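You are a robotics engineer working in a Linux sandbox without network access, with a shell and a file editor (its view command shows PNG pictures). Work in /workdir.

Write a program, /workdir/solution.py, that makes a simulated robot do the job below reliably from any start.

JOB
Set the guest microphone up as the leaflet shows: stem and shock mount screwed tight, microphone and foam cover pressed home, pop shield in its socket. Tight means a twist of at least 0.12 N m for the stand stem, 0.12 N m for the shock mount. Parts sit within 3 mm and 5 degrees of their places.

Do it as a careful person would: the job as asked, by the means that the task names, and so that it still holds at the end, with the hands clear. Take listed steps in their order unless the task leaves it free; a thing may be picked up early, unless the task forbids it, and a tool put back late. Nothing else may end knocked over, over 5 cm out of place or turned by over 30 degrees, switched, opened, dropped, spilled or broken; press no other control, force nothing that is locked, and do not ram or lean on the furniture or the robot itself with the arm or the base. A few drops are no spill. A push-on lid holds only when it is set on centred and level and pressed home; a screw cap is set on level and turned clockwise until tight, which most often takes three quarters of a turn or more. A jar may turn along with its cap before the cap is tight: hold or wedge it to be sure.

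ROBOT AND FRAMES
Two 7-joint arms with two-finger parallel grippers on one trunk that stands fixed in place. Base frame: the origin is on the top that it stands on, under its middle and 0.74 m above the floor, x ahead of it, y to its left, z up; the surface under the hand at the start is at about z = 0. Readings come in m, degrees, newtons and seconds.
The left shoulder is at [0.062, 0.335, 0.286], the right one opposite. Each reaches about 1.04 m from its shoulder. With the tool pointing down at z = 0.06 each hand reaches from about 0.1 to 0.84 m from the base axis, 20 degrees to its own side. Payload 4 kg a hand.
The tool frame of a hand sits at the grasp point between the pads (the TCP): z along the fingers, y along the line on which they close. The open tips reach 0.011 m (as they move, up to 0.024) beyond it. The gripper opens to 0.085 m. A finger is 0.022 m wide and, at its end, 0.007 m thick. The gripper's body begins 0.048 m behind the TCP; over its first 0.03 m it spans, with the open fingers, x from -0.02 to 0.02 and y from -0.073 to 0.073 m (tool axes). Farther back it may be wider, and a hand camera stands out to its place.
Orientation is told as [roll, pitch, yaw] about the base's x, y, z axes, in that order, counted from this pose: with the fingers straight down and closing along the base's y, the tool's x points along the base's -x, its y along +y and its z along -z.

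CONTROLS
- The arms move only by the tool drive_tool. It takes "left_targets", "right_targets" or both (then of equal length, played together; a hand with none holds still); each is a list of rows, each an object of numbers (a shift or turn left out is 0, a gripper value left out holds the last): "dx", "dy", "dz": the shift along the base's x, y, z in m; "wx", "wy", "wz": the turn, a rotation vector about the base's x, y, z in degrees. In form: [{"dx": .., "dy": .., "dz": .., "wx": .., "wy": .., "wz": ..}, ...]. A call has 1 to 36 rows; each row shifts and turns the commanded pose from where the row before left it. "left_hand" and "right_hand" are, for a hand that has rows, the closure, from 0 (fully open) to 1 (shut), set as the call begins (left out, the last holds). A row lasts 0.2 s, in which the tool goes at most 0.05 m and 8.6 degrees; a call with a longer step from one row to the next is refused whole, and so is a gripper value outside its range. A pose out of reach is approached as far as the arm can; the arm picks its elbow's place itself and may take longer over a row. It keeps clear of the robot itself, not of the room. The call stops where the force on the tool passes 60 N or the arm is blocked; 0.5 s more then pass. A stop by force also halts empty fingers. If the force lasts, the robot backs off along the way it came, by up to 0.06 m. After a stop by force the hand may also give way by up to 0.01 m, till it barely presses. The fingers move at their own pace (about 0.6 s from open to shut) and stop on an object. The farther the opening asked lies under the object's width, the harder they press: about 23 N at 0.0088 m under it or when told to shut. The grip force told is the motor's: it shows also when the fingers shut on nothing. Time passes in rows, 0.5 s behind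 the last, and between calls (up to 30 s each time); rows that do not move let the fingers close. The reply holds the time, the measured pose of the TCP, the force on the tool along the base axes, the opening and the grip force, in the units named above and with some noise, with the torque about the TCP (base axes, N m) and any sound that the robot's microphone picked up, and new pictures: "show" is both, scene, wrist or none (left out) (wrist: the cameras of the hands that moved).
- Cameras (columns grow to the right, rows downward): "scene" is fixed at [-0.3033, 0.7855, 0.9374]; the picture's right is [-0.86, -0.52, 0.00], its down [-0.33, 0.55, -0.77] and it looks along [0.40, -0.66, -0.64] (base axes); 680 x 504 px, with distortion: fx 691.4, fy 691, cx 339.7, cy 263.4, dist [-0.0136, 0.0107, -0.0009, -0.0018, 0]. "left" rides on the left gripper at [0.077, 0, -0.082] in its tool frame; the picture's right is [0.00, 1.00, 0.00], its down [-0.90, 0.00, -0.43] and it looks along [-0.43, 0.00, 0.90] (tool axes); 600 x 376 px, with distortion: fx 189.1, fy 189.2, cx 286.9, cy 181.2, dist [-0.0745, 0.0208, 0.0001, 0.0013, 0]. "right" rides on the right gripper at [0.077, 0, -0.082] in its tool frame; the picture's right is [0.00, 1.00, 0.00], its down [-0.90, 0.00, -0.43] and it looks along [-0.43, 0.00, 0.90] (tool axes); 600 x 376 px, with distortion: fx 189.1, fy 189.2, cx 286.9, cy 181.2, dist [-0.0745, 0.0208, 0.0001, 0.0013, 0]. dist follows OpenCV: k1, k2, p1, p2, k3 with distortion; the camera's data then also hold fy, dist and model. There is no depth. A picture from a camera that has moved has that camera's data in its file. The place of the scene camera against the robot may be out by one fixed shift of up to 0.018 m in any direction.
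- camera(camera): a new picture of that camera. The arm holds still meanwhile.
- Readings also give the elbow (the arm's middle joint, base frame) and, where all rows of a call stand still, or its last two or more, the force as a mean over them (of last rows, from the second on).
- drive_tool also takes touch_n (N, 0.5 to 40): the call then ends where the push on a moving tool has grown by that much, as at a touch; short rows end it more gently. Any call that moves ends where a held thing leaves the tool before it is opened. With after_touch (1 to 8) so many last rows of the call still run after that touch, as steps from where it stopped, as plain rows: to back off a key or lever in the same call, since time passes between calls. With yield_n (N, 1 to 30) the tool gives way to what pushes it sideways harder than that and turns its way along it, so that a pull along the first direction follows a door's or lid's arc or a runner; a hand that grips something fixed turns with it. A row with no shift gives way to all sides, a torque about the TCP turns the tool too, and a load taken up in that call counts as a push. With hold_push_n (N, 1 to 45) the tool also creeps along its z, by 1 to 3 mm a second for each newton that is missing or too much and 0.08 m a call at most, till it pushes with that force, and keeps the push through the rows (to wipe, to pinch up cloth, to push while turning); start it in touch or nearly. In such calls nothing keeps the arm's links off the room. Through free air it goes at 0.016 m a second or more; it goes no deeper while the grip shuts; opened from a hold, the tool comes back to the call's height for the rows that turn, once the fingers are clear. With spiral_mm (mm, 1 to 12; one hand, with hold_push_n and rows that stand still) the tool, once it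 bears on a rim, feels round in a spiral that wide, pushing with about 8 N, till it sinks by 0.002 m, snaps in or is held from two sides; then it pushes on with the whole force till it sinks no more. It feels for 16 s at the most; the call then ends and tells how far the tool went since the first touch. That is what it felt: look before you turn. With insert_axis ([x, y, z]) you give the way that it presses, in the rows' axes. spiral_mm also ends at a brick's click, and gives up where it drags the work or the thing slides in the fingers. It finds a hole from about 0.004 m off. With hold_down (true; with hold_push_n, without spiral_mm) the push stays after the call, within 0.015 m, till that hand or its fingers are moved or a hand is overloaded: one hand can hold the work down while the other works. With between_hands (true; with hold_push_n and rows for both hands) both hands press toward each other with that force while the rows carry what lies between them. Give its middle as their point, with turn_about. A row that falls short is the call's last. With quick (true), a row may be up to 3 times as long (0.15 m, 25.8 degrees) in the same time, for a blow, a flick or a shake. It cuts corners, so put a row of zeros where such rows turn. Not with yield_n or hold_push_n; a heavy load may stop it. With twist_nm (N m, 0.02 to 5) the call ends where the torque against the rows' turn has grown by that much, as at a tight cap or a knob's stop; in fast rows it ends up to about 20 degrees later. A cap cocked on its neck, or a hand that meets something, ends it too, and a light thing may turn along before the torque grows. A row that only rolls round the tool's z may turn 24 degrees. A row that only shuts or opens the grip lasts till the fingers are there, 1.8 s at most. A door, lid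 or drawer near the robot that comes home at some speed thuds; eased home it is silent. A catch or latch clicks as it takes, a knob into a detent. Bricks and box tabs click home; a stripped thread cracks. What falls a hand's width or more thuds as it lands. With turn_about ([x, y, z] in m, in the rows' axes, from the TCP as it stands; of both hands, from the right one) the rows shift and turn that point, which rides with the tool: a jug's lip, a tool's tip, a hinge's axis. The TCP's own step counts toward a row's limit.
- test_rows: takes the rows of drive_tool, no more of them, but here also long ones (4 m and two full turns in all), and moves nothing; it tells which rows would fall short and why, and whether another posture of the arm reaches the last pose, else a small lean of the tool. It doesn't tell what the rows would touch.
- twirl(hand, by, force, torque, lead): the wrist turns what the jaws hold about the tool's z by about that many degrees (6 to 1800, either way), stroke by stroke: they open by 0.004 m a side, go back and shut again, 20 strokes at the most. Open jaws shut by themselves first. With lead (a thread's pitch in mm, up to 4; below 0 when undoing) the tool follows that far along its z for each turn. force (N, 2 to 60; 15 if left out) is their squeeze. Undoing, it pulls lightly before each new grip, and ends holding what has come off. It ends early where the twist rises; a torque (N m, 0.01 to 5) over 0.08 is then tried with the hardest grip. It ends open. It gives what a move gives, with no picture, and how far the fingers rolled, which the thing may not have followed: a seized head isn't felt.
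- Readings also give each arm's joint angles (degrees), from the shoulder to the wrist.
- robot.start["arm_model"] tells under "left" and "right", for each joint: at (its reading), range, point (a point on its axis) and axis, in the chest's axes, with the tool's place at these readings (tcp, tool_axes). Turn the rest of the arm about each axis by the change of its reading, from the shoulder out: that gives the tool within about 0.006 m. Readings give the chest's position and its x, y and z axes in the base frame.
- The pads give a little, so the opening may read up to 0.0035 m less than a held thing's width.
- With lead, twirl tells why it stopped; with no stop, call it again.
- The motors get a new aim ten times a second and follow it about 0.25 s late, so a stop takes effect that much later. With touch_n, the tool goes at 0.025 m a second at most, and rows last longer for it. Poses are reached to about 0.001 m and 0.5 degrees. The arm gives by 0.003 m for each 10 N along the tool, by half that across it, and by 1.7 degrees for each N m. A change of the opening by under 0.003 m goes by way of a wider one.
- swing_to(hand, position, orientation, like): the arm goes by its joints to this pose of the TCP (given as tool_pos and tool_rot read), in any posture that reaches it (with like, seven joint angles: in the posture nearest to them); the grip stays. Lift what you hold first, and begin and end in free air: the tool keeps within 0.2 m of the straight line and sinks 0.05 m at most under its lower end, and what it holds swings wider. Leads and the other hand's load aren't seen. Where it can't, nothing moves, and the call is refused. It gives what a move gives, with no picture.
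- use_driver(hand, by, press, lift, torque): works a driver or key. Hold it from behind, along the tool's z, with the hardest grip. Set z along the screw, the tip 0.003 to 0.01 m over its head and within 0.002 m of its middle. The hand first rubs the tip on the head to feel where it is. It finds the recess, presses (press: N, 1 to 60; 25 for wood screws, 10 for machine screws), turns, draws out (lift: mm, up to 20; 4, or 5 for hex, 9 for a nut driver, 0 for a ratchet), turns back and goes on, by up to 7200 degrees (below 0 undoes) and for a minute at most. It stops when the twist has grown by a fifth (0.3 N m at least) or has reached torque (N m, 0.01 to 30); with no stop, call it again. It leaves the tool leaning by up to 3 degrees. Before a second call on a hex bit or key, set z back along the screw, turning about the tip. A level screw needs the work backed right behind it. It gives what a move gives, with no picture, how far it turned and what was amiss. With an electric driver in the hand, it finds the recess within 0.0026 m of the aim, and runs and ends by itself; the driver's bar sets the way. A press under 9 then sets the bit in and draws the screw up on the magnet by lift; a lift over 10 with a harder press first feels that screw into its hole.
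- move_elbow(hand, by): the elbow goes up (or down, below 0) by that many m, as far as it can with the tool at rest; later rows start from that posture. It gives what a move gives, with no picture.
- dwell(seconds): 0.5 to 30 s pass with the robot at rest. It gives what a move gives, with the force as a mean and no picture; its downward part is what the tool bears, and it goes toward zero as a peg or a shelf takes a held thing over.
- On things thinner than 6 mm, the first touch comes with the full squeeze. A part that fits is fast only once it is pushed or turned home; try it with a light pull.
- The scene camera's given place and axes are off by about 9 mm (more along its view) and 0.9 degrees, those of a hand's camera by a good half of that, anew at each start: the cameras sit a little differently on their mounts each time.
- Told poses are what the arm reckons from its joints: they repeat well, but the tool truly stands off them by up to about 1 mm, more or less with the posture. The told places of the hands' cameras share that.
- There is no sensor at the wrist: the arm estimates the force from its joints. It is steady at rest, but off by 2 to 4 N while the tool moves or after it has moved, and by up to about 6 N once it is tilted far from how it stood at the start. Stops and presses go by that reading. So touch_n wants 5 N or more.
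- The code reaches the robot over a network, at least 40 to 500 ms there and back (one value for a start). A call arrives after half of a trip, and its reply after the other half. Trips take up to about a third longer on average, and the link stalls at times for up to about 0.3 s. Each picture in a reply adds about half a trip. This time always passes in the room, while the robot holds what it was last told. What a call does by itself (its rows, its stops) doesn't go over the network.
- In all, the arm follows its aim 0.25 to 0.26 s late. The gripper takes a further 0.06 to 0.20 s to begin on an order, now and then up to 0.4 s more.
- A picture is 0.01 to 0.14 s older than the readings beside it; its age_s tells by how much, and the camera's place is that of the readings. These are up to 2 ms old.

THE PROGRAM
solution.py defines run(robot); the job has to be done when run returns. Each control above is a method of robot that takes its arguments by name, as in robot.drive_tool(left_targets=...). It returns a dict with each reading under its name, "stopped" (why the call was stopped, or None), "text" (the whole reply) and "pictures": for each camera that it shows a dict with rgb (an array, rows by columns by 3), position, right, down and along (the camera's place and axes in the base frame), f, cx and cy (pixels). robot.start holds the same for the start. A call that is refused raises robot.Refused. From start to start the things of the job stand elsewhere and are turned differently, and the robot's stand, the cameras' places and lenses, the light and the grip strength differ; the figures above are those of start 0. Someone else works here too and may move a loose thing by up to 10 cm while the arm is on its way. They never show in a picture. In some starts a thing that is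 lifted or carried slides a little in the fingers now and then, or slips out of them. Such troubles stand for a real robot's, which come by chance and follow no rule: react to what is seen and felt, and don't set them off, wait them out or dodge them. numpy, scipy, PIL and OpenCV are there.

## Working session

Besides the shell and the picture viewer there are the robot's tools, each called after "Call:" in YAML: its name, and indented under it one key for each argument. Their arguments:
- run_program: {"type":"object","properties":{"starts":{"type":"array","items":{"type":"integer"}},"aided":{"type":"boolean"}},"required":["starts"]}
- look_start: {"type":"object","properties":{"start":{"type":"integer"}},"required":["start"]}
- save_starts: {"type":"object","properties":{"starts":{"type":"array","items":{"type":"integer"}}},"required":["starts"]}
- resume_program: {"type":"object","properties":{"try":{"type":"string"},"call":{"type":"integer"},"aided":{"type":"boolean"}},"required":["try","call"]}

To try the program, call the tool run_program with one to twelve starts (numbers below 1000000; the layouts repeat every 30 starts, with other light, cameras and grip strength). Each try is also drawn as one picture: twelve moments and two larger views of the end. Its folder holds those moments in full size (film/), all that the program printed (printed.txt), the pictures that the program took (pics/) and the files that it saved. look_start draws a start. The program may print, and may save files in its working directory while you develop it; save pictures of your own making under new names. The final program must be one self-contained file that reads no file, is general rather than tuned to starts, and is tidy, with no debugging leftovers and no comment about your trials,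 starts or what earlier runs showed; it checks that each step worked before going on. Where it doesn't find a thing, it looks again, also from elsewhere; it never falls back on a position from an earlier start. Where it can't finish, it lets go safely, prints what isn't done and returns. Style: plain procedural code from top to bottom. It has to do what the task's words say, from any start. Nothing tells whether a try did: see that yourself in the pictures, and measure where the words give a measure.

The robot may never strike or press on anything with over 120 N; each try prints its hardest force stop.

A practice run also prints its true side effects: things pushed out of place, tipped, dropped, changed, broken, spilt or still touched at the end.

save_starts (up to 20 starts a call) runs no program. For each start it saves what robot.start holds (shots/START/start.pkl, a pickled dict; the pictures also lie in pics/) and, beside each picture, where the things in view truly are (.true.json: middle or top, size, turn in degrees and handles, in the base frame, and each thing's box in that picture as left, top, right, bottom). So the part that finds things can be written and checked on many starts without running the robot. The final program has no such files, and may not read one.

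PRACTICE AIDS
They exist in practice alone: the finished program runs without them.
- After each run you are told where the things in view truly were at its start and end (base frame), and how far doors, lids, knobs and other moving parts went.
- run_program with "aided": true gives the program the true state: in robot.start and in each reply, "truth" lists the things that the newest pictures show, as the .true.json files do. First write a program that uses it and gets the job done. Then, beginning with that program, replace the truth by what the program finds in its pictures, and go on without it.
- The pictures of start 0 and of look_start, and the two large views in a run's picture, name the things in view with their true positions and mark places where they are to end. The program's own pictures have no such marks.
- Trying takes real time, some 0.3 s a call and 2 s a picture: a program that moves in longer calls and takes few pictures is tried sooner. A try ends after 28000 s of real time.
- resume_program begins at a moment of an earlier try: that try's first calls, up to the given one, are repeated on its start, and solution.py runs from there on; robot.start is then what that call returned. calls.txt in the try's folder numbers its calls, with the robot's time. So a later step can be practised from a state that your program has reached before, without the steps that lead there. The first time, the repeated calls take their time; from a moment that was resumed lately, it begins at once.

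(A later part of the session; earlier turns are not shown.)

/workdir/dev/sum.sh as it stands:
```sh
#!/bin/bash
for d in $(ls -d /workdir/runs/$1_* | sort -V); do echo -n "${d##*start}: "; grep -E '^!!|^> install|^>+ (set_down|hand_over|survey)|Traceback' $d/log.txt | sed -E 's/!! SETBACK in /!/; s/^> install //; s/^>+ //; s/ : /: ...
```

```bash
cd /workdir; W=700 dev/sum.sh 033; grep -vE '^\s*$' runs/033_start75/log.txt | cut -c1-220 | head -230
```

```text
74: survey; stem; mount; !line_up:mount cannot be fitted as it is held; mount; set_down; mic; foam; shield
75: survey; !find_stand right:no way to do it within reach; stem; !find_stand right:no way to do it within reach x12; !hover_over stem:stem is out of reach; stem; !hover_over stem:stem is out of reach; stem; !hover_over stem:stem is out of reach; stem; !hover_over stem:stem is out of reach; stem; !hover_over stem:stem is out of reach; stem; !hover_over stem:stem is out of reach; stem; !hover_over stem:stem is out of reach; stem; !hover_over stem:stem is out of reach; stem; !hover_over stem:stem is out of reach; stem; !hover_over stem:stem is out of reach; stem; !hover_over stem:stem is out of reach; stem; !hover_over stem:stem is out of reach; stem; !hover_over stem:stem is out of reach; stem; !
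78: survey; stem; mount; mic; foam; shield
1 [0.9] drive l {rows: (2,[-0.032,-0.024,0.01,0.0,0.0,0.0])} -> p[0.3871,0.5741,0.3547] r[0.1,-0.1,0.0] F[-1.1,0.3,2.7] M[-0.1,-0.07,0.09] o0.0853 j[-15,13,28,84,-6,84,-136]  
2 [1.9] drive r {rows: (2,[-0.0267,-0.0298,0.0158,0.0,0.0,0.0])} -> p[0.3488,-0.0069,0.3402] r[0.4,-0.1,-0.1] F[0.0,-0.3,0.0] M[0.05,0.14,-0.02] o0.0853 j[52,16,6,81,-2,82,134]  
3 [4.0] drive r {rows: (7,[-0.0694,-0.1633,0.06,-0.2,0.0,0.1])} -> p[0.2799,-0.1707,0.4001] r[0.3,0.0,-0.1] F[0.2,1.5,0.2] M[-0.18,0.14,-0.03] o0.0853 j[45,-6,8,95,1,91,143]  
4 [8.1] drive l {rows: (15,[-0.1074,-0.4048,0.0454,0.0,-0.1,0.0])} -> p[0.28,0.1689,0.399] r[0.3,0.0,0.0] F[-0.7,0.2,1.8] M[-0.16,-0.04,0.11] o0.0853 j[-66,-28,-60,94,-24,100,-176]  
5 [24.8] swing l {position: [0.28,0.17,0.4],orientation: [0.0,0.0,0.0],like: [36.027,-5.761,0.0,94.827,0.0,90.934,143.973]} -> p[0.2803,0.1703,0.4002] r[-0.2,0.1,0.3] F[-1.6,-0.5,1.9] M[-0.02,-0.27,0.09] o0.0853 j[32,-6,
6 [26.1] swing r {position: [0.28,-0.17,0.4],orientation: [0.0,0.0,0.0],like: [36.027,-5.761,0.0,94.827,-0.0,90.934,143.973]} -> p[0.2801,-0.17,0.4] r[0.2,0.1,-0.1] F[-0.2,0.6,0.8] M[-0.18,0.0,-0.05] o0.0853 j[38,-6,2,95
> take_stock
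>> survey
8 [30.3] drive r {rows: (18,[-0.1023,-0.1051,0.02,-0.2,0.0,-64.9])} -> p[0.1776,-0.2753,0.4198] r[0.0,-0.3,-65.1] F[-1.2,0.9,-1.6] M[-0.04,-0.1,-0.05] o0.0853 j[20,-25,-2,104,-1,102,93]  
9 [31.9] drive r {rows: (2,[0.0,0.0,0.0,0.0,0.0,0.0]),right_hand: 1.0} -> p[0.1777,-0.2753,0.4198] r[-0.1,-0.3,-65.1] F[-1.5,1.2,-1.8] M[-0.06,-0.14,-0.04] o0.0 j[20,-25,-2,104,-1,102,93]  
10 [32.9] swing r {position: [0.178,-0.275,0.42],orientation: [0.0,0.0,-65.0],like: [25.0,-25.034,0.0,103.56,-0.0,101.474,90.0]} -> p[0.1776,-0.2754,0.4198] r[-0.1,-0.3,-65.1] F[-1.2,1.1,-1.9] M[-0.14,-0.09,-0.07] o0.0 j
11 [40.2] swing r {position: [-0.024,-0.43,0.42],orientation: [0.0,0.0,140.0],like: [-130.0,-25.034,0.0,103.56,-0.0,101.474,90.0]} -> p[-0.0234,-0.4295,0.4195] r[0.1,0.2,140.2] F[1.0,-0.3,-0.6] M[0.08,0.22,-0.01] o0.0 j[
12 [41.9] swing r {position: [-0.138,-0.528,0.42],orientation: [0.0,0.0,135.0],like: [-135.0,-4.548,0.0,90.109,-0.0,94.439,90.0]} -> p[-0.1387,-0.5283,0.42] r[0.0,0.1,134.8] F[0.2,0.2,-0.8] M[0.08,0.19,-0.07] o0.0 j[-129
14 [43.5] drive l {rows: (5,[-0.0303,-0.0903,-0.0202,0.2,-0.1,-0.3])} -> p[0.2495,0.0791,0.3798] r[0.4,0.0,-0.5] F[-0.8,-0.7,2.1] M[0.06,-0.17,0.11] o0.0853 j[40,1,-13,92,0,87,127]  
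15 [44.3] drive l {rows: (1,[0.0,0.0,0.0,0.0,0.0,0.0]),show: wrist} -> p[0.2496,0.0795,0.3799] r[0.2,0.0,-0.4] F[-0.5,-0.7,2.2] M[0.08,-0.15,0.12] o0.0853 j[40,0,-13,93,0,87,128]  
17 [49.7] drive l {rows: (22,[-0.01,0.22,0.0,0.0,0.0,90.0])} -> p[0.2392,0.2994,0.3797] r[0.0,0.1,89.8] F[-0.2,-0.9,1.7] M[0.07,-0.17,0.1] o0.0853 j[18,-19,5,108,2,91,78]  
18 [50.5] drive l {rows: (1,[0.0,0.0,0.0,0.0,0.0,0.0]),show: wrist} -> p[0.2395,0.299,0.3797] r[0.0,0.1,89.6] F[-0.6,-0.6,1.7] M[0.05,-0.18,0.09] o0.0853 j[18,-18,5,108,2,91,78]  
20 [55.6] drive l {rows: (22,[-0.06,0.24,0.0,0.0,0.0,90.0])} -> p[0.1795,0.5393,0.3798] r[0.1,0.0,179.8] F[-0.4,-2.7,1.6] M[0.3,-0.21,0.16] o0.0853 j[-14,-14,35,103,8,89,48]  
21 [57.4] move_ l {by: 0.4} -> p[0.1798,0.5391,0.3797] r[0.1,-0.1,179.7] F[-1.1,-1.3,1.4] M[0.08,-0.23,0.15] o0.0853 j[-44,-11,13,102,2,88,57]  {'left hand out of reach, approached as far as the arm can': 'row 1'}
22 [58.2] drive l {rows: (1,[0.0,0.0,0.0,0.0,0.0,0.0]),show: wrist} -> p[0.1798,0.539,0.3797] r[0.1,-0.1,179.7] F[-0.9,-1.4,1.3] M[0.08,-0.2,0.15] o0.0853 j[-44,-11,13,102,2,88,57]  
24 [64.5] drive l {rows: (28,[-0.0022,-0.2649,0.04,0.0,0.0,-115.0])} -> p[0.1771,0.2738,0.4193] r[0.0,-0.4,64.8] F[0.3,0.0,2.6] M[0.0,-0.03,0.07] o0.0853 j[-4,-26,-12,103,-5,102,107]  
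25 [65.4] move_ l {by: 0.4} -> p[0.1774,0.274,0.4191] r[0.1,-0.3,64.9] F[0.2,0.1,2.7] M[-0.05,-0.01,0.06] o0.0853 j[-4,-26,-12,103,-5,102,107]  {'left hand out of reach, approached as far as the arm can': 'row 1'}
26 [67.2] drive l {rows: (2,[0.0,0.0,0.0,0.0,0.0,0.0]),left_hand: 1.0} -> p[0.1774,0.274,0.4191] r[0.1,-0.3,64.5] F[-0.1,-0.2,2.3] M[-0.03,-0.1,0.05] o0.0 j[-4,-26,-12,103,-5,102,108]  
27 [69.3] swing l {position: [0.178,0.275,0.42],orientation: [0.0,0.0,65.0],like: [25.0,-25.034,0.0,103.56,0.0,101.474,90.0]} -> p[0.1782,0.2754,0.4203] r[-0.1,0.1,65.0] F[-1.3,-0.2,1.9] M[-0.07,-0.2,0.04] o0.0 j[26,-25,
28 [76.6] swing l {position: [-0.024,0.43,0.42],orientation: [0.0,0.0,-140.0],like: [-130.0,-25.034,0.0,103.56,0.0,101.474,90.0]} -> p[-0.0234,0.4303,0.4197] r[0.0,0.3,-140.3] F[-0.3,-0.5,1.7] M[0.04,-0.05,0.19] o0.0 j[-
29 [78.3] swing l {position: [-0.138,0.528,0.42],orientation: [0.0,0.0,-135.0],like: [-135.0,-4.548,0.0,90.109,0.0,94.439,90.0]} -> p[-0.138,0.5285,0.4201] r[0.0,0.1,-134.9] F[-0.3,-1.3,1.0] M[0.13,-0.22,0.08] o0.0 j[-12
30 [79.9] swing r {position: [-0.024,-0.43,0.42],orientation: [0.0,0.0,140.0],like: [-130.0,-25.034,0.0,103.56,-0.0,101.474,90.0]} -> p[-0.0233,-0.4295,0.4202] r[-0.1,-0.1,139.9] F[0.1,-0.1,-0.2] M[-0.08,0.13,-0.09] o0.0
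31 [87.2] swing r {position: [0.178,-0.275,0.42],orientation: [0.0,0.0,-65.0],like: [25.0,-25.034,0.0,103.56,-0.0,101.474,90.0]} -> p[0.1776,-0.2754,0.4196] r[0.3,0.1,-65.2] F[-0.1,0.8,0.5] M[-0.15,-0.01,-0.12] o0.0 j[25
32 [88.8] drive r {rows: (2,[0.0,0.0,0.0,0.0,0.0,0.0]),right_hand: 0.0} -> p[0.1774,-0.2754,0.4201] r[0.3,0.1,-65.1] F[0.0,1.3,0.6] M[-0.14,-0.03,-0.14] o0.0853 j[25,-25,0,104,0,101,90]  
34 [93.4] drive r {rows: (20,[0.0724,0.1954,-0.0396,-0.3,0.1,65.2])} -> p[0.2502,-0.0799,0.3798] r[-0.6,0.1,0.2] F[0.2,0.0,-1.4] M[-0.03,0.01,0.01] o0.0853 j[44,1,-9,92,0,87,127]  
35 [94.2] drive r {rows: (1,[0.0,0.0,0.0,0.0,0.0,0.0]),show: wrist} -> p[0.25,-0.0803,0.3801] r[-0.5,0.1,0.1] F[0.2,0.2,-1.8] M[-0.01,0.05,0.03] o0.0853 j[44,1,-8,93,0,87,127]  
37 [99.4] drive r {rows: (22,[-0.01,-0.22,0.0,0.0,0.0,-90.0])} -> p[0.2406,-0.2995,0.3799] r[-0.4,0.0,-89.7] F[0.6,-0.2,-1.3] M[0.0,0.06,-0.05] o0.0853 j[19,-18,6,108,2,91,77]  
38 [100.2] drive r {rows: (1,[0.0,0.0,0.0,0.0,0.0,0.0]),show: wrist} -> p[0.2404,-0.2996,0.3798] r[-0.4,-0.1,-89.6] F[0.2,-0.2,-1.6] M[0.02,0.02,-0.06] o0.0853 j[19,-18,6,108,2,91,77]  
  = guess_place foot mid[0.2341,0.2623,0.019] z0.0000 y-138.0 t0.0 q-1.00 TRUE [0.239,0.261,0.019] y-138.0 t0 z0.0 cpu7.6
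  = fit_camera ([0.0024, -0.0033, 0.0131, -0.0028, -0.0053, -0.0097], 0.98) cpu0.1
  = fit_camera ([-0.0005, -0.0018, 0.0018, -0.005, -0.0057, -0.0035], 0.99) cpu0.1
  = guess_place foot mid[0.2381,0.2623,0.019] z0.0000 y-138.0 t0.0 q-1.00 TRUE [0.239,0.261,0.019] y-138.0 t0 z0.0 cpu8.0
  = guess_place foam mid[0.068,0.192,0.027] z0.0000 y0.0 t0.0 q-1.00 TRUE [0.068,0.193,0.027] y-66.0 t0 z0.0 cpu1.6
  = guess_place shield mid[0.116,-0.136,0.128] z0.0130 y60.0 t0.0 q-1.00 TRUE [0.118,-0.136,0.128] y-117.0 t0 z0.013 cpu18.4
  = guess_place mount mid[0.396,0.56,0.024] z0.0000 y0.0 t0.0 q-1.00 TRUE [0.395,0.553,0.024] y136.0 t0 z0.0 cpu3.9
  = guess_place mic mid[0.12,-0.088,0.0575] z0.0000 y0.0 t0.0 q-1.00 TRUE [0.121,-0.083,0.07] y-32.0 t0 z0.012 cpu3.6
  = guess_place stem mid[0.532,0.336,0.036] z0.0000 y0.0 t0.0 q-1.00 TRUE [0.534,0.335,0.036] y176.0 t0 z0.0 cpu2.5
>> calibrate right
40 [136.8] drive r {rows: (30,[0.0,0.512,-0.207,0.0,0.0,0.0])} -> p[0.2405,0.2121,0.1738] r[-0.5,-0.2,-89.6] F[0.7,0.6,-0.8] M[0.02,0.2,-0.01] o0.0853 j[66,43,-11,69,8,69,14]  
41 [137.6] drive r {rows: (1,[0.0,0.0,0.0,0.0,0.0,0.0]),show: wrist} -> p[0.2405,0.212,0.1737] r[-0.5,-0.1,-89.6] F[0.8,0.3,-0.8] M[0.08,0.2,0.0] o0.0853 j[65,42,-11,70,8,69,14]  
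  = stand_in True mid[0.2415,0.2661,0.019] z0.0000 y-137.5 t0.0 q0.92 TRUE [0.239,0.261,0.019] y-138.0 t0 z0.0 cpu0.1
  = fit_camera ([-0.003, 0.0022, 0.0062, 0.0004, -0.0038, 0.0029], 0.99) cpu0.1
43 [145.9] drive r {rows: (36,[0.0023,0.0742,-0.0568,0.0,0.0,-129.6])} -> p[0.2426,0.288,0.1158] r[-0.3,0.0,140.5] F[-0.3,-0.7,0.9] M[0.1,0.03,0.0] o0.0853 j[81,56,20,54,-17,72,-104]  
44 [149.4] drive r {rows: (15,[-0.0004,0.0291,-0.0332,0.0,0.0,-50.4])} -> p[0.2433,0.3175,0.0833] r[-0.3,-0.1,90.3] F[-0.4,0.9,0.4] M[-0.08,-0.02,-0.05] o0.0853 j[84,63,29,46,-26,76,-152]  
45 [150.2] drive r {rows: (1,[0.0,0.0,0.0,0.0,0.0,0.0]),show: wrist} -> p[0.2431,0.3173,0.0828] r[-0.3,-0.1,90.4] F[-0.5,0.9,0.1] M[-0.08,-0.01,-0.01] o0.0853 j[84,63,29,46,-26,76,-152]  
  = recognise foot mid[0.1557,0.2854,0.019] z0.0000 y-140.9 t0.0 q0.84 TRUE [0.153,0.286,0.019] y-140.0 t0 z0.0 cpu3.3
  = stand_in True mid[0.1557,0.2854,0.019] z0.0000 y-140.9 t0.0 q0.84 TRUE [0.153,0.286,0.019] y-140.0 t0 z0.0 cpu3.5
  = fit_camera ([-0.0012, 0.0034, 0.0068, 0.0009, -0.0072, 0.0008], 0.96) cpu0.4
!! SETBACK in find_stand right : no way to do it within reach
>> calibrate left
47 [162.4] drive r {rows: (36,[0.0206,-0.4985,0.2646,0.0,0.0,159.4])} -> p[0.2637,-0.1816,0.3456] r[-0.3,0.1,-110.1] F[-0.7,0.1,0.4] M[0.04,0.06,-0.06] o0.0853 j[51,-8,13,107,2,81,32]  
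48 [165.0] drive r {rows: (10,[-0.0847,-0.0919,0.0724,0.0,0.0,45.6])} -> p[0.1791,-0.2732,0.4175] r[-0.1,0.2,-64.3] F[1.0,-0.1,-0.9] M[0.07,0.28,-0.08] o0.0853 j[60,-27,14,104,6,102,70]  
49 [166.5] move_ r {by: 0.4} -> p[0.179,-0.2732,0.4175] r[-0.3,0.1,-64.5] F[0.3,-0.1,-1.4] M[-0.02,0.19,-0.04] o0.0853 j[39,-25,6,104,3,101,82]  {'right hand out of reach, approached as far as the arm can': 'row 1'}
50 [168.2] drive r {rows: (2,[0.0,0.0,0.0,0.0,0.0,0.0]),right_hand: 1.0} -> p[0.179,-0.2732,0.4174] r[-0.3,0.1,-64.5] F[0.2,-0.1,-1.5] M[-0.05,0.18,-0.03] o0.0 j[39,-25,6,104,3,101,82]  
51 [169.6] swing r {position: [0.178,-0.275,0.42],orientation: [0.0,0.0,-65.0],like: [25.0,-25.034,0.0,103.56,-0.0,101.474,90.0]} -> p[0.1776,-0.2749,0.4197] r[-0.2,0.1,-65.0] F[0.7,-0.4,-1.6] M[-0.02,0.24,-0.05] o0.0 j[
52 [176.9] swing r {position: [-0.024,-0.43,0.42],orientation: [0.0,0.0,140.0],like: [-130.0,-25.034,0.0,103.56,-0.0,101.474,90.0]} -> p[-0.0236,-0.4293,0.4202] r[0.1,0.2,140.0] F[-0.5,-1.0,-0.1] M[0.17,0.05,-0.09] o0.0 
53 [178.6] swing r {position: [-0.138,-0.528,0.42],orientation: [0.0,0.0,135.0],like: [-135.0,-4.548,0.0,90.109,-0.0,94.439,90.0]} -> p[-0.1389,-0.5278,0.4198] r[-0.2,0.1,134.9] F[0.4,0.0,-0.3] M[0.01,0.13,-0.03] o0.0 j[
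54 [180.2] swing l {position: [-0.024,0.43,0.42],orientation: [0.0,0.0,-140.0],like: [-130.0,-25.034,0.0,103.56,0.0,101.474,90.0]} -> p[-0.023,0.4294,0.42] r[-0.3,-0.1,-140.0] F[-0.4,-0.2,3.1] M[0.01,-0.04,-0.09] o0.0 j[
55 [187.5] swing l {position: [0.178,0.275,0.42],orientation: [0.0,0.0,65.0],like: [25.0,-25.034,0.0,103.56,0.0,101.474,90.0]} -> p[0.1777,0.2749,0.4197] r[0.0,-0.1,64.9] F[-0.1,0.3,2.8] M[-0.09,-0.05,0.19] o0.0 j[26,-25
56 [189.1] drive l {rows: (2,[0.0,0.0,0.0,0.0,0.0,0.0]),left_hand: 0.0} -> p[0.1776,0.2749,0.4196] r[0.0,-0.1,64.9] F[-0.3,0.3,2.9] M[-0.1,-0.09,0.18] o0.0853 j[26,-25,0,104,0,101,90]  
58 [196.9] drive l {rows: (36,[0.0173,-0.0339,-0.1037,-0.0,-0.0,120.9])} -> p[0.1947,0.2413,0.3151] r[0.0,0.1,-174.0] F[-0.4,-2.4,2.7] M[0.34,-0.16,0.04] o0.0853 j[-18,-25,-28,120,-12,83,-12]  
59 [204.3] drive l {rows: (34,[0.0102,-0.0368,-0.098,0.0,-0.0,114.2])} -> p[0.2049,0.204,0.2166] r[-0.1,0.4,-59.6] F[-1.8,-0.4,2.4] M[0.07,-0.33,0.12] o0.0853 j[-64,-43,-55,132,-34,79,-94]  
60 [207.7] move_ l {by: 0.4} -> p[0.2051,0.2043,0.2169] r[0.0,0.3,-59.7] F[-0.9,-0.3,2.0] M[0.04,-0.2,0.08] o0.0853 j[-59,-37,-56,132,-31,74,-102]  {'left hand out of reach, approached as far as the arm can': 'row 1'}
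61 [208.5] drive l {rows: (1,[0.0,0.0,0.0,0.0,0.0,0.0]),show: wrist} -> p[0.2051,0.2043,0.2169] r[0.0,0.3,-59.7] F[-0.9,-0.3,2.0] M[0.03,-0.21,0.08] o0.0853 j[-59,-37,-56,132,-31,74,-102]  
  = stand_in True mid[0.1522,0.2865,0.019] z0.0000 y-140.6 t0.0 q0.96 TRUE [0.153,0.286,0.019] y-140.0 t0 z0.0 cpu0.1
  = fit_camera ([0.0018, -0.0044, 0.0129, -0.0052, -0.0042, -0.0092], 0.98) cpu0.3
63 [216.9] drive l {rows: (36,[-0.0038,0.0711,0.0761,0.0,0.0,-99.0])} -> p[0.2013,0.2754,0.2931] r[0.0,0.1,-158.9] F[0.6,-1.0,1.0] M[0.03,-0.04,0.07] o0.0853 j[-14,-23,-20,125,-8,78,-23]  
64 [219.4] drive l {rows: (10,[-0.0046,0.013,-0.0761,0.0,0.0,-21.0])} -> p[0.1957,0.2882,0.2171] r[0.2,-0.1,-179.8] F[-0.1,-0.1,2.0] M[-0.16,-0.11,0.15] o0.0853 j[-7,-18,-16,138,-6,60,-5]  
65 [220.2] drive l {rows: (1,[0.0,0.0,0.0,0.0,0.0,0.0]),show: wrist} -> p[0.1959,0.2881,0.2175] r[0.2,0.1,-179.7] F[0.2,-0.3,1.9] M[-0.14,-0.06,0.15] o0.0853 j[-7,-19,-16,138,-6,60,-5]  
  = stand_in True mid[0.1539,0.2872,0.019] z0.0000 y-140.4 t0.0 q0.94 TRUE [0.153,0.286,0.019] y-140.0 t0 z0.0 cpu0.1
  = fit_camera ([0.0034, -0.0023, 0.0138, -0.0005, -0.0065, -0.0109], 0.98) cpu0.2
67 [227.2] drive l {rows: (29,[0.0067,0.0836,0.045,0.0,0.0,-120.0])} -> p[0.2034,0.3722,0.2619] r[0.2,0.1,60.3] F[-2.1,-1.4,1.2] M[0.23,-0.34,0.13] o0.0853 j[35,-26,30,131,13,73,108]  
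68 [229.1] move_ l {by: 0.4} -> p[0.2033,0.3721,0.262] r[0.0,0.1,60.4] F[-1.3,-1.1,1.3] M[0.16,-0.22,0.08] o0.0853 j[0,-21,10,131,4,70,128]  {'left hand out of reach, approached as far as the arm can': 'row 1'}
69 [229.9] drive l {rows: (1,[0.0,0.0,0.0,0.0,0.0,0.0]),show: wrist} -> p[0.2033,0.3721,0.262] r[0.0,0.1,60.4] F[-1.3,-1.0,1.1] M[0.13,-0.23,0.09] o0.0853 j[0,-21,10,131,4,70,128]  
  = stand_in True mid[0.1528,0.2862,0.019] z0.0000 y-140.3 t0.0 q0.96 TRUE [0.153,0.286,0.019] y-140.0 t0 z0.0 cpu0.2
  = fit_camera ([0.0034, -0.0023, 0.0138, -0.0009, -0.0062, -0.0116], 0.98) cpu0.9
71 [237.0] drive l {rows: (24,[-0.027,-0.1213,-0.045,0.0,0.0,60.0])} -> p[0.1756,0.2506,0.2173] r[0.1,-0.1,120.3] F[0.5,-1.1,2.2] M[0.1,-0.06,0.19] o0.0853 j[-22,-24,-34,138,-15,64,57]  
72 [238.8] move_ l {by: 0.4} -> p[0.1759,0.2508,0.2171] r[0.0,0.0,120.2] F[0.8,-1.0,2.2] M[0.08,-0.03,-0.01] o0.0853 j[7,-19,-18,138,-6,60,39]  {'left hand out of reach, approached as far as the arm can': 'row 1'}
73 [239.5] drive l {rows: (1,[0.0,0.0,0.0,0.0,0.0,0.0]),show: wrist} -> p[0.176,0.2508,0.2172] r[0.0,0.0,120.2] F[0.8,-0.9,2.5] M[0.05,-0.03,0.01] o0.0853 j[7,-19,-18,138,-6,60,39]  
  = stand_in True mid[0.153,0.2865,0.019] z0.0000 y-140.1 t0.0 q0.91 TRUE [0.153,0.286,0.019] y-140.0 t0 z0.0 cpu0.1
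  = fit_camera ([0.0034, -0.0025, 0.0139, -0.0011, -0.0061, -0.0116], 0.98) cpu0.7
  = calibrate left [0.0034, -0.0025, 0.0139, -0.0011, -0.0061, -0.0116] cpu4.1
  = take_stock 
      foot mid[0.153,0.2863,0.019] z0.0000 y-140.2 t0.0 q0.91 TRUE [0.153,0.286,0.019] y-140.0 t0 z0.0
      foam mid[0.068,0.192,0.027] z0.0000 y0.0 t0.0 q-1.00 TRUE [0.068,0.193,0.027] y-66.0 t0 z0.0
      shield mid[0.116,-0.136,0.128] z0.0130 y60.0 t0.0 q-1.00 TRUE [0.118,-0.136,0.128] y-117.0 t0 z0.013
      mount mid[0.396,0.56,0.024] z0.0000 y0.0 t0.0 q-1.00 TRUE [0.395,0.553,0.024] y136.0 t0 z0.0
      mic mid[0.12,-0.088,0.0575] z0.0000 y0.0 t0.0 q-1.00 TRUE [0.121,-0.083,0.07] y-32.0 t0 z0.012
      stem mid[0.532,0.336,0.036] z0.0000 y0.0 t0.0 q-1.00 TRUE [0.534,0.335,0.036] y176.0 t0 z0.0 cpu56.5
> install stem
75 [253.3] drive l {rows: (13,[0.0014,0.0245,0.202,0.0,0.0,-55.0])} -> p[0.1777,0.2759,0.419] r[-0.4,0.0,65.2] F[-0.3,-2.2,1.1] M[0.24,-0.05,0.12] o0.0853 j[29,-26,2,104,1,101,88]  
76 [254.8] drive l {rows: (2,[0.0,0.0,0.0,0.0,0.0,0.0]),left_hand: 1.0} -> p[0.1777,0.2758,0.4186] r[-0.3,0.0,65.3] F[-0.5,-1.7,1.6] M[0.22,-0.07,0.16] o0.0 j[29,-25,2,104,1,101,88]  
77 [255.7] swing l {position: [0.178,0.275,0.42],orientation: [0.0,0.0,65.0],like: [25.0,-25.034,0.0,103.56,0.0,101.474,90.0]} -> p[0.1776,0.2755,0.4196] r[-0.2,0.0,65.3] F[-0.5,-1.5,1.6] M[0.19,-0.05,0.22] o0.0 j[26,-25
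78 [263.0] swing l {position: [-0.024,0.43,0.42],orientation: [0.0,0.0,-140.0],like: [-130.0,-25.034,0.0,103.56,0.0,101.474,90.0]} -> p[-0.0236,0.4299,0.4196] r[-0.2,0.1,-139.9] F[-1.7,-0.6,1.8] M[0.05,-0.16,0.14] o0.0 j
79 [264.6] swing l {position: [-0.138,0.528,0.42],orientation: [0.0,0.0,-135.0],like: [-135.0,-4.548,0.0,90.109,0.0,94.439,90.0]} -> p[-0.1377,0.5281,0.4197] r[0.2,-0.2,-135.1] F[-0.2,-0.7,0.8] M[-0.02,-0.16,0.16] o0.0 j
80 [266.3] swing r {position: [-0.024,-0.43,0.42],orientation: [0.0,0.0,140.0],like: [-130.0,-25.034,0.0,103.56,-0.0,101.474,90.0]} -> p[-0.0233,-0.4294,0.4193] r[0.0,0.1,139.9] F[-0.5,0.4,-0.6] M[-0.09,-0.04,0.0] o0.0 j
81 [273.6] swing r {position: [0.178,-0.275,0.42],orientation: [0.0,0.0,-65.0],like: [25.0,-25.034,0.0,103.56,-0.0,101.474,90.0]} -> p[0.1777,-0.275,0.4199] r[0.1,-0.2,-65.0] F[-0.8,0.1,0.0] M[-0.06,-0.1,-0.04] o0.0 j[26
82 [275.2] drive r {rows: (2,[0.0,0.0,0.0,0.0,0.0,0.0]),right_hand: 0.0} -> p[0.1776,-0.2751,0.4198] r[0.1,-0.2,-65.0] F[-0.8,0.1,0.0] M[-0.07,-0.09,-0.02] o0.0853 j[26,-25,0,104,0,101,90]  
!! SETBACK in find_stand right : no way to do it within reach
!! SETBACK in find_stand right : no way to do it within reach
!! SETBACK in find_stand right : no way to do it within reach
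!! SETBACK in find_stand right : no way to do it within reach
!! SETBACK in find_stand right : no way to do it within reach
!! SETBACK in find_stand right : no way to do it within reach
!! SETBACK in find_stand right : no way to do it within reach
!! SETBACK in find_stand right : no way to do it within reach
!! SETBACK in find_stand right : no way to do it within reach
!! SETBACK in find_stand right : no way to do it within reach
!! SETBACK in find_stand right : no way to do it within reach
!! SETBACK in find_stand right : no way to do it within reach
>> fetch stem
>>> take stem
>>>> locate stem
84 [293.1] drive r {rows: (1,[0.0001,-0.0001,0.0001,0.1,0.2,-0.0])} -> p[0.1783,-0.2752,0.4197] r[0.0,0.3,-65.0] F[-0.8,0.6,0.2] M[-0.2,-0.06,-0.07] o0.0853 j[26,-25,1,104,0,101,90]  
85 [294.7] drive r {rows: (2,[0.0,0.0,0.0,0.0,0.0,0.0]),right_hand: 1.0} -> p[0.1783,-0.2751,0.4196] r[-0.1,0.3,-65.0] F[-1.2,0.4,0.3] M[-0.2,-0.1,-0.04] o0.0 j[26,-25,1,104,0,101,90]  
86 [295.4] swing r {position: [0.178,-0.275,0.42],orientation: [0.0,0.0,-65.0],like: [25.0,-25.034,0.0,103.56,-0.0,101.474,90.0]} -> p[0.1783,-0.2751,0.4196] r[-0.1,0.3,-65.0] F[-1.2,0.7,0.3] M[-0.24,-0.09,-0.05] o0.0 j[
87 [302.8] swing r {position: [-0.024,-0.43,0.42],orientation: [0.0,0.0,140.0],like: [-130.0,-25.034,0.0,103.56,-0.0,101.474,90.0]} -> p[-0.0238,-0.4295,0.4196] r[0.0,0.1,139.9] F[-0.1,-0.5,-1.2] M[0.13,0.2,-0.08] o0.0 j
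88 [304.4] swing r {position: [-0.138,-0.528,0.42],orientation: [0.0,0.0,135.0],like: [-135.0,-4.548,0.0,90.109,-0.0,94.439,90.0]} -> p[-0.1384,-0.5279,0.4197] r[0.0,0.1,135.1] F[0.7,-0.2,-0.2] M[0.09,0.28,-0.13] o0.0 j[
89 [306.1] swing l {position: [-0.024,0.43,0.42],orientation: [0.0,0.0,-140.0],like: [-130.0,-25.034,0.0,103.56,0.0,101.474,90.0]} -> p[-0.023,0.4295,0.4198] r[-0.2,-0.2,-140.0] F[-0.6,-0.4,2.1] M[0.01,-0.07,0.04] o0.0 j
90 [313.4] swing l {position: [0.178,0.275,0.42],orientation: [0.0,0.0,65.0],like: [25.0,-25.034,0.0,103.56,0.0,101.474,90.0]} -> p[0.1775,0.2749,0.4199] r[-0.1,-0.2,65.0] F[-0.5,0.6,1.3] M[-0.2,0.02,-0.03] o0.0 j[26,-25
91 [315.0] drive l {rows: (2,[0.0,0.0,0.0,0.0,0.0,0.0]),left_hand: 0.0} -> p[0.1775,0.2749,0.4198] r[-0.1,-0.1,65.0] F[-0.4,0.4,1.3] M[-0.16,0.01,-0.03] o0.0853 j[26,-25,0,104,0,101,90]  
93 [322.8] drive l {rows: (36,[0.2416,0.0069,-0.2371,-0.1,-0.0,113.5])} -> p[0.4196,0.282,0.1826] r[0.1,0.0,178.3] F[-0.6,0.1,2.9] M[-0.12,-0.14,0.05] o0.0853 j[9,16,2,113,-1,51,-5]  
94 [325.4] drive l {rows: (10,[0.0678,0.0282,-0.0658,-0.0,-0.0,31.5])} -> p[0.4877,0.3103,0.1165] r[-0.2,-0.1,-150.2] F[-1.6,-0.6,3.4] M[0.04,-0.36,0.12] o0.0853 j[9,30,10,106,-6,45,-26]  
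95 [326.1] drive l {rows: (1,[0.0,0.0,0.0,0.0,0.0,0.0]),show: wrist} -> p[0.4876,0.3106,0.1167] r[-0.3,0.0,-150.2] F[-2.0,0.2,3.3] M[-0.06,-0.44,0.11] o0.0853 j[9,30,10,106,-6,45,-26]  
  = recognise stem mid[0.5339,0.3341,0.036] z0.0000 y0.0 t0.0 q0.72 TRUE [0.534,0.335,0.036] y176.0 t0 z0.0 cpu0.5
96 [328.4] cpu0.9 drive l {rows: (2,[0.0,0.0,0.0,0.0,0.0,0.0]),left_hand: 0.546} -> p[0.4875,0.3106,0.1166] r[-0.3,0.0,-150.2] F[-1.8,0.2,3.0] M[-0.07,-0.37,0.1] o0.0384 j[9,30,10,106,-6,45,-26]  
98 [332.2] drive l {rows: (16,[0.0738,0.0396,-0.0182,-15.0,26.0,0.0])} -> p[0.5614,0.3503,0.098] r[0.1,-30.3,-150.2] F[-1.4,-1.6,1.7] M[0.21,-0.43,0.08] o0.0384 j[-6,59,6,57,-15,93,-16]  
99 [333.0] drive l {rows: (1,[0.0,0.0,0.0,0.0,0.0,0.0]),show: wrist} -> p[0.5613,0.3502,0.0979] r[0.1,-30.1,-150.2] F[-1.5,-1.6,1.9] M[0.23,-0.43,0.06] o0.0384 j[-6,59,6,57,-15,93,-16]  
100 [334.1] drive l {rows: (1,[0.0,-0.0001,0.0,-0.0,0.0,0.0])} -> p[0.5613,0.3502,0.0979] r[0.1,-30.1,-150.2] F[-1.7,-1.5,1.8] M[0.2,-0.47,0.11] o0.0384 j[-6,59,6,57,-15,93,-16]  
101 [337.2] drive l {rows: (13,[-0.0269,-0.0155,-0.0538,0.0,0.0,0.0]),touch_n: 9} -> p[0.5343,0.3341,0.0446] r[0.1,-30.2,-150.2] F[-1.3,-0.4,1.1] M[0.08,-0.41,0.24] o0.0384 j[-5,59,6,67,-15,82,-15]  
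102 [338.4] drive l {rows: (2,[0.0,0.0,0.0,0.0,0.0,0.0]),left_hand: 1.0} -> p[0.5346,0.3342,0.0454] r[0.1,-30.2,-150.2] F[-1.2,0.0,1.1] M[0.03,-0.43,0.18] o0.0224 j[-5,59,6,67,-15,83,-15]  
103 [340.1] drive l {rows: (6,[0.0,0.0,0.045,0.0,0.0,0.0])} -> p[0.5338,0.3346,0.0904] r[0.1,-30.2,-150.2] F[-1.3,-2.0,0.6] M[0.25,-0.35,-0.02] o0.0224 j[-5,56,6,66,-15,87,-16]  
  = take stem held stem base[0.0221,-0.0,0.0387] axis[-0.503,0.0,-0.864] mid[0.5335,0.3344,0.0818] z0.0458 y0.0 t0.1 q-1.00 TRUE [0.534,0.334,0.081] y176.0 t0 z0.045 cpu1.3
>> line_up
105 [344.9] drive l {rows: (20,[-0.3787,-0.0463,0.0226,-0.0,0.2,-50.3])} -> p[0.1555,0.2879,0.1121] r[0.2,-30.1,159.5] F[-2.3,0.4,1.4] M[-0.18,-0.66,0.23] o0.0224 j[15,22,-8,139,2,49,-4]  
106 [345.6] drive l {rows: (1,[0.0,0.0,0.0,0.0,0.0,0.0]),show: wrist} -> p[0.1551,0.288,0.1119] r[0.1,-30.1,159.5] F[-2.4,0.5,1.3] M[-0.18,-0.66,0.24] o0.0224 j[15,22,-8,139,2,49,-4]  
  = stand_in True mid[0.1532,0.286,0.019] z0.0000 y-140.3 t0.0 q0.88 TRUE [0.153,0.286,0.019] y-140.0 t0 z0.0 cpu0.1
  = fit_held held stem base[0.023,0.0009,0.04] axis[-0.546,0.0,-0.838] mid[0.1529,0.2879,0.1017] z0.0658 y-50.3 t3.0 q-1.00 TRUE [0.155,0.288,0.102] y126.0 t0 z0.066 cpu0.4
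108 [347.1] drive l {rows: (1,[0.0025,-0.0003,-0.0036,1.0,2.7,-0.1])} -> p[0.158,0.2881,0.1085] r[0.2,-33.1,159.5] F[-2.3,-1.1,1.6] M[-0.07,-0.62,0.11] o0.0224 j[15,26,-7,137,2,51,-4]  
109 [347.9] drive l {rows: (1,[0.0,0.0,0.0,0.0,0.0,0.0]),show: wrist} -> p[0.1579,0.2882,0.1083] r[0.2,-33.0,159.5] F[-2.2,-1.3,2.0] M[-0.05,-0.61,0.11] o0.0224 j[15,26,-8,137,2,51,-4]  
  = stand_in True mid[0.1533,0.2861,0.019] z0.0000 y-140.3 t0.0 q0.90 TRUE [0.153,0.286,0.019] y-140.0 t0 z0.0 cpu0.1
110 [349.0] drive l {rows: (1,[-0.0022,-0.006,0.0,-0.0,-0.0,-0.0])} -> p[0.1559,0.2818,0.109] r[0.2,-33.0,159.4] F[-1.6,-1.2,1.9] M[0.01,-0.54,0.09] o0.0224 j[16,25,-8,137,2,51,-5]  
111 [354.2] drive l {rows: (30,[0.0,0.0,-0.035,0.0,0.0,0.0]),touch_n: 6} -> p[0.1558,0.2818,0.0838] r[0.2,-33.0,159.5] F[-3.2,-2.0,2.9] M[0.02,-0.73,0.06] o0.0224 j[17,30,-8,138,2,45,-6] stopped in row 23 (left hand): th
112 [355.0] drive l {rows: (1,[0.0,0.0,0.004,0.0,0.0,0.0])} -> p[0.1557,0.2817,0.0877] r[0.2,-33.0,159.5] F[-3.2,-1.7,1.0] M[0.06,-0.65,-0.01] o0.0224 j[17,30,-8,138,2,46,-6]  
  = feel_depth 0.0002 held stem base[0.0229,0.0009,0.0398] axis[-0.546,0.0,-0.838] mid[0.153,0.2817,0.0779] z0.0419 y-50.2 t0.2 q-1.00 TRUE [0.155,0.282,0.078] y126.0 t3 z0.041 cpu0.0
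  = fit_held held stem base[0.0228,0.0009,0.0401] axis[-0.551,0.0,-0.834] mid[0.1526,0.2819,0.0776] z0.0416 y-50.2 t0.5 q-1.00 TRUE [0.155,0.282,0.078] y126.0 t3 z0.041 cpu0.4
  = line_up mid[0.1552,0.2876,0.062] z0.0260 y-140.3 t0.0 q-1.00 TRUE [0.155,0.282,0.078] y126.0 t3 z0.041 turn 90 cpu1.5
>> feel_in
113 [356.2] drive l {rows: (1,[0.0026,0.0055,-0.0008,0.3,0.4,-0.0])} -> p[0.1583,0.2876,0.0869] r[-0.2,-33.6,159.7] F[-2.7,-1.7,0.3] M[0.04,-0.58,0.04] o0.0224 j[16,30,-7,137,3,46,-5]  
114 [358.6] drive l {rows: (8,[0.0,0.0,-0.0095,0.0,0.0,0.0]),touch_n: 6} -> p[0.1572,0.288,0.0778] r[-0.1,-33.8,159.7] F[-4.9,-1.7,2.9] M[-0.02,-0.6,0.11] o0.0224 j[16,32,-7,138,3,44,-6] stopped in row 8 (left hand): the
115 [359.4] drive l {rows: (1,[0.0,0.0,0.0,0.0,0.0,0.0]),show: wrist} -> p[0.1572,0.288,0.0778] r[-0.1,-33.8,159.7] F[-5.1,-1.8,2.9] M[-0.03,-0.62,0.1] o0.0224 j[16,32,-7,138,3,44,-6]  
  = fit_held held stem base[0.0248,0.001,0.0377] axis[-0.583,0.0,-0.813] mid[0.1554,0.2876,0.0687] z0.0327 y-50.2 t1.9 q-1.00 TRUE [0.156,0.288,0.068] y126.0 t0 z0.032 cpu0.4
116 [361.1] cpu0.6 drive l {rows: (2,[0.0,0.0,0.0,0.0,0.0,0.0]),left_hand: 0.546} -> p[0.1585,0.2878,0.0777] r[-0.1,-33.7,159.7] F[-2.6,-1.4,2.2] M[0.0,-0.6,0.06] o0.0384 j[16,32,-7,138,3,44,-6]  
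117 [362.9] drive l {rows: (6,[0.0312,-0.0117,0.0498,0.0,0.0,0.0])} -> p[0.1899,0.276,0.1284] r[-0.1,-33.7,159.7] F[-2.5,-2.8,0.0] M[0.23,-0.5,0.0] o0.0384 j[15,25,-7,129,2,60,-4]  
>> screw_tight stem
>>> hover_over stem
!! SETBACK in hover_over stem : the stem is out of reach
> regain_footing
> install stem
>> screw_tight stem
>>> hover_over stem
!! SETBACK in hover_over stem : the stem is out of reach
> regain_footing
> install stem
>> screw_tight stem
>>> hover_over stem
!! SETBACK in hover_over stem : the stem is out of reach
> regain_footing
> install stem
>> screw_tight stem
>>> hover_over stem
!! SETBACK in hover_over stem : the stem is out of reach
> regain_footing
> install stem
>> screw_tight stem
>>> hover_over stem
!! SETBACK in hover_over stem : the stem is out of reach
> regain_footing
> install stem
>> screw_tight stem
>>> hover_over stem
!! SETBACK in hover_over stem : the stem is out of reach
> regain_footing
> install stem
>> screw_tight stem
>>> hover_over stem
!! SETBACK in hover_over stem : the stem is out of reach
> regain_footing
> install stem
>> screw_tight stem
>>> hover_over stem
!! SETBACK in hover_over stem : the stem is out of reach
> regain_footing
> install stem
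>> screw_tight stem
>>> hover_over stem
!! SETBACK in hover_over stem : the stem is out of reach
> regain_footing
> install stem
>> screw_tight stem
>>> hover_over stem
!! SETBACK in hover_over stem : the stem is out of reach
> regain_footing
> install stem
>> screw_tight stem
>>> hover_over stem
!! SETBACK in hover_over stem : the stem is out of reach
> regain_footing
> install stem
>> screw_tight stem
>>> hover_over stem
!! SETBACK in hover_over stem : the stem is out of reach
> regain_footing
> install stem
>> screw_tight stem
>>> hover_over stem
!! SETBACK in hover_over stem : the stem is out of reach
> regain_footing
> install stem
>> screw_tight stem
>>> hover_over stem
!! SETBACK in hover_over stem : the stem is out of reach
> regain_footing
> clear_away
119 [368.1] drive l {rows: (21,[-0.0106,-0.0013,0.2924,-27.9,-11.4,-94.7])} -> p[0.1788,0.2746,0.4203] r[-0.4,0.1,64.7] F[-0.4,0.5,2.2] M[-0.08,0.0,0.08] o0.0384 j[26,-25,1,104,0,101,90]  
```

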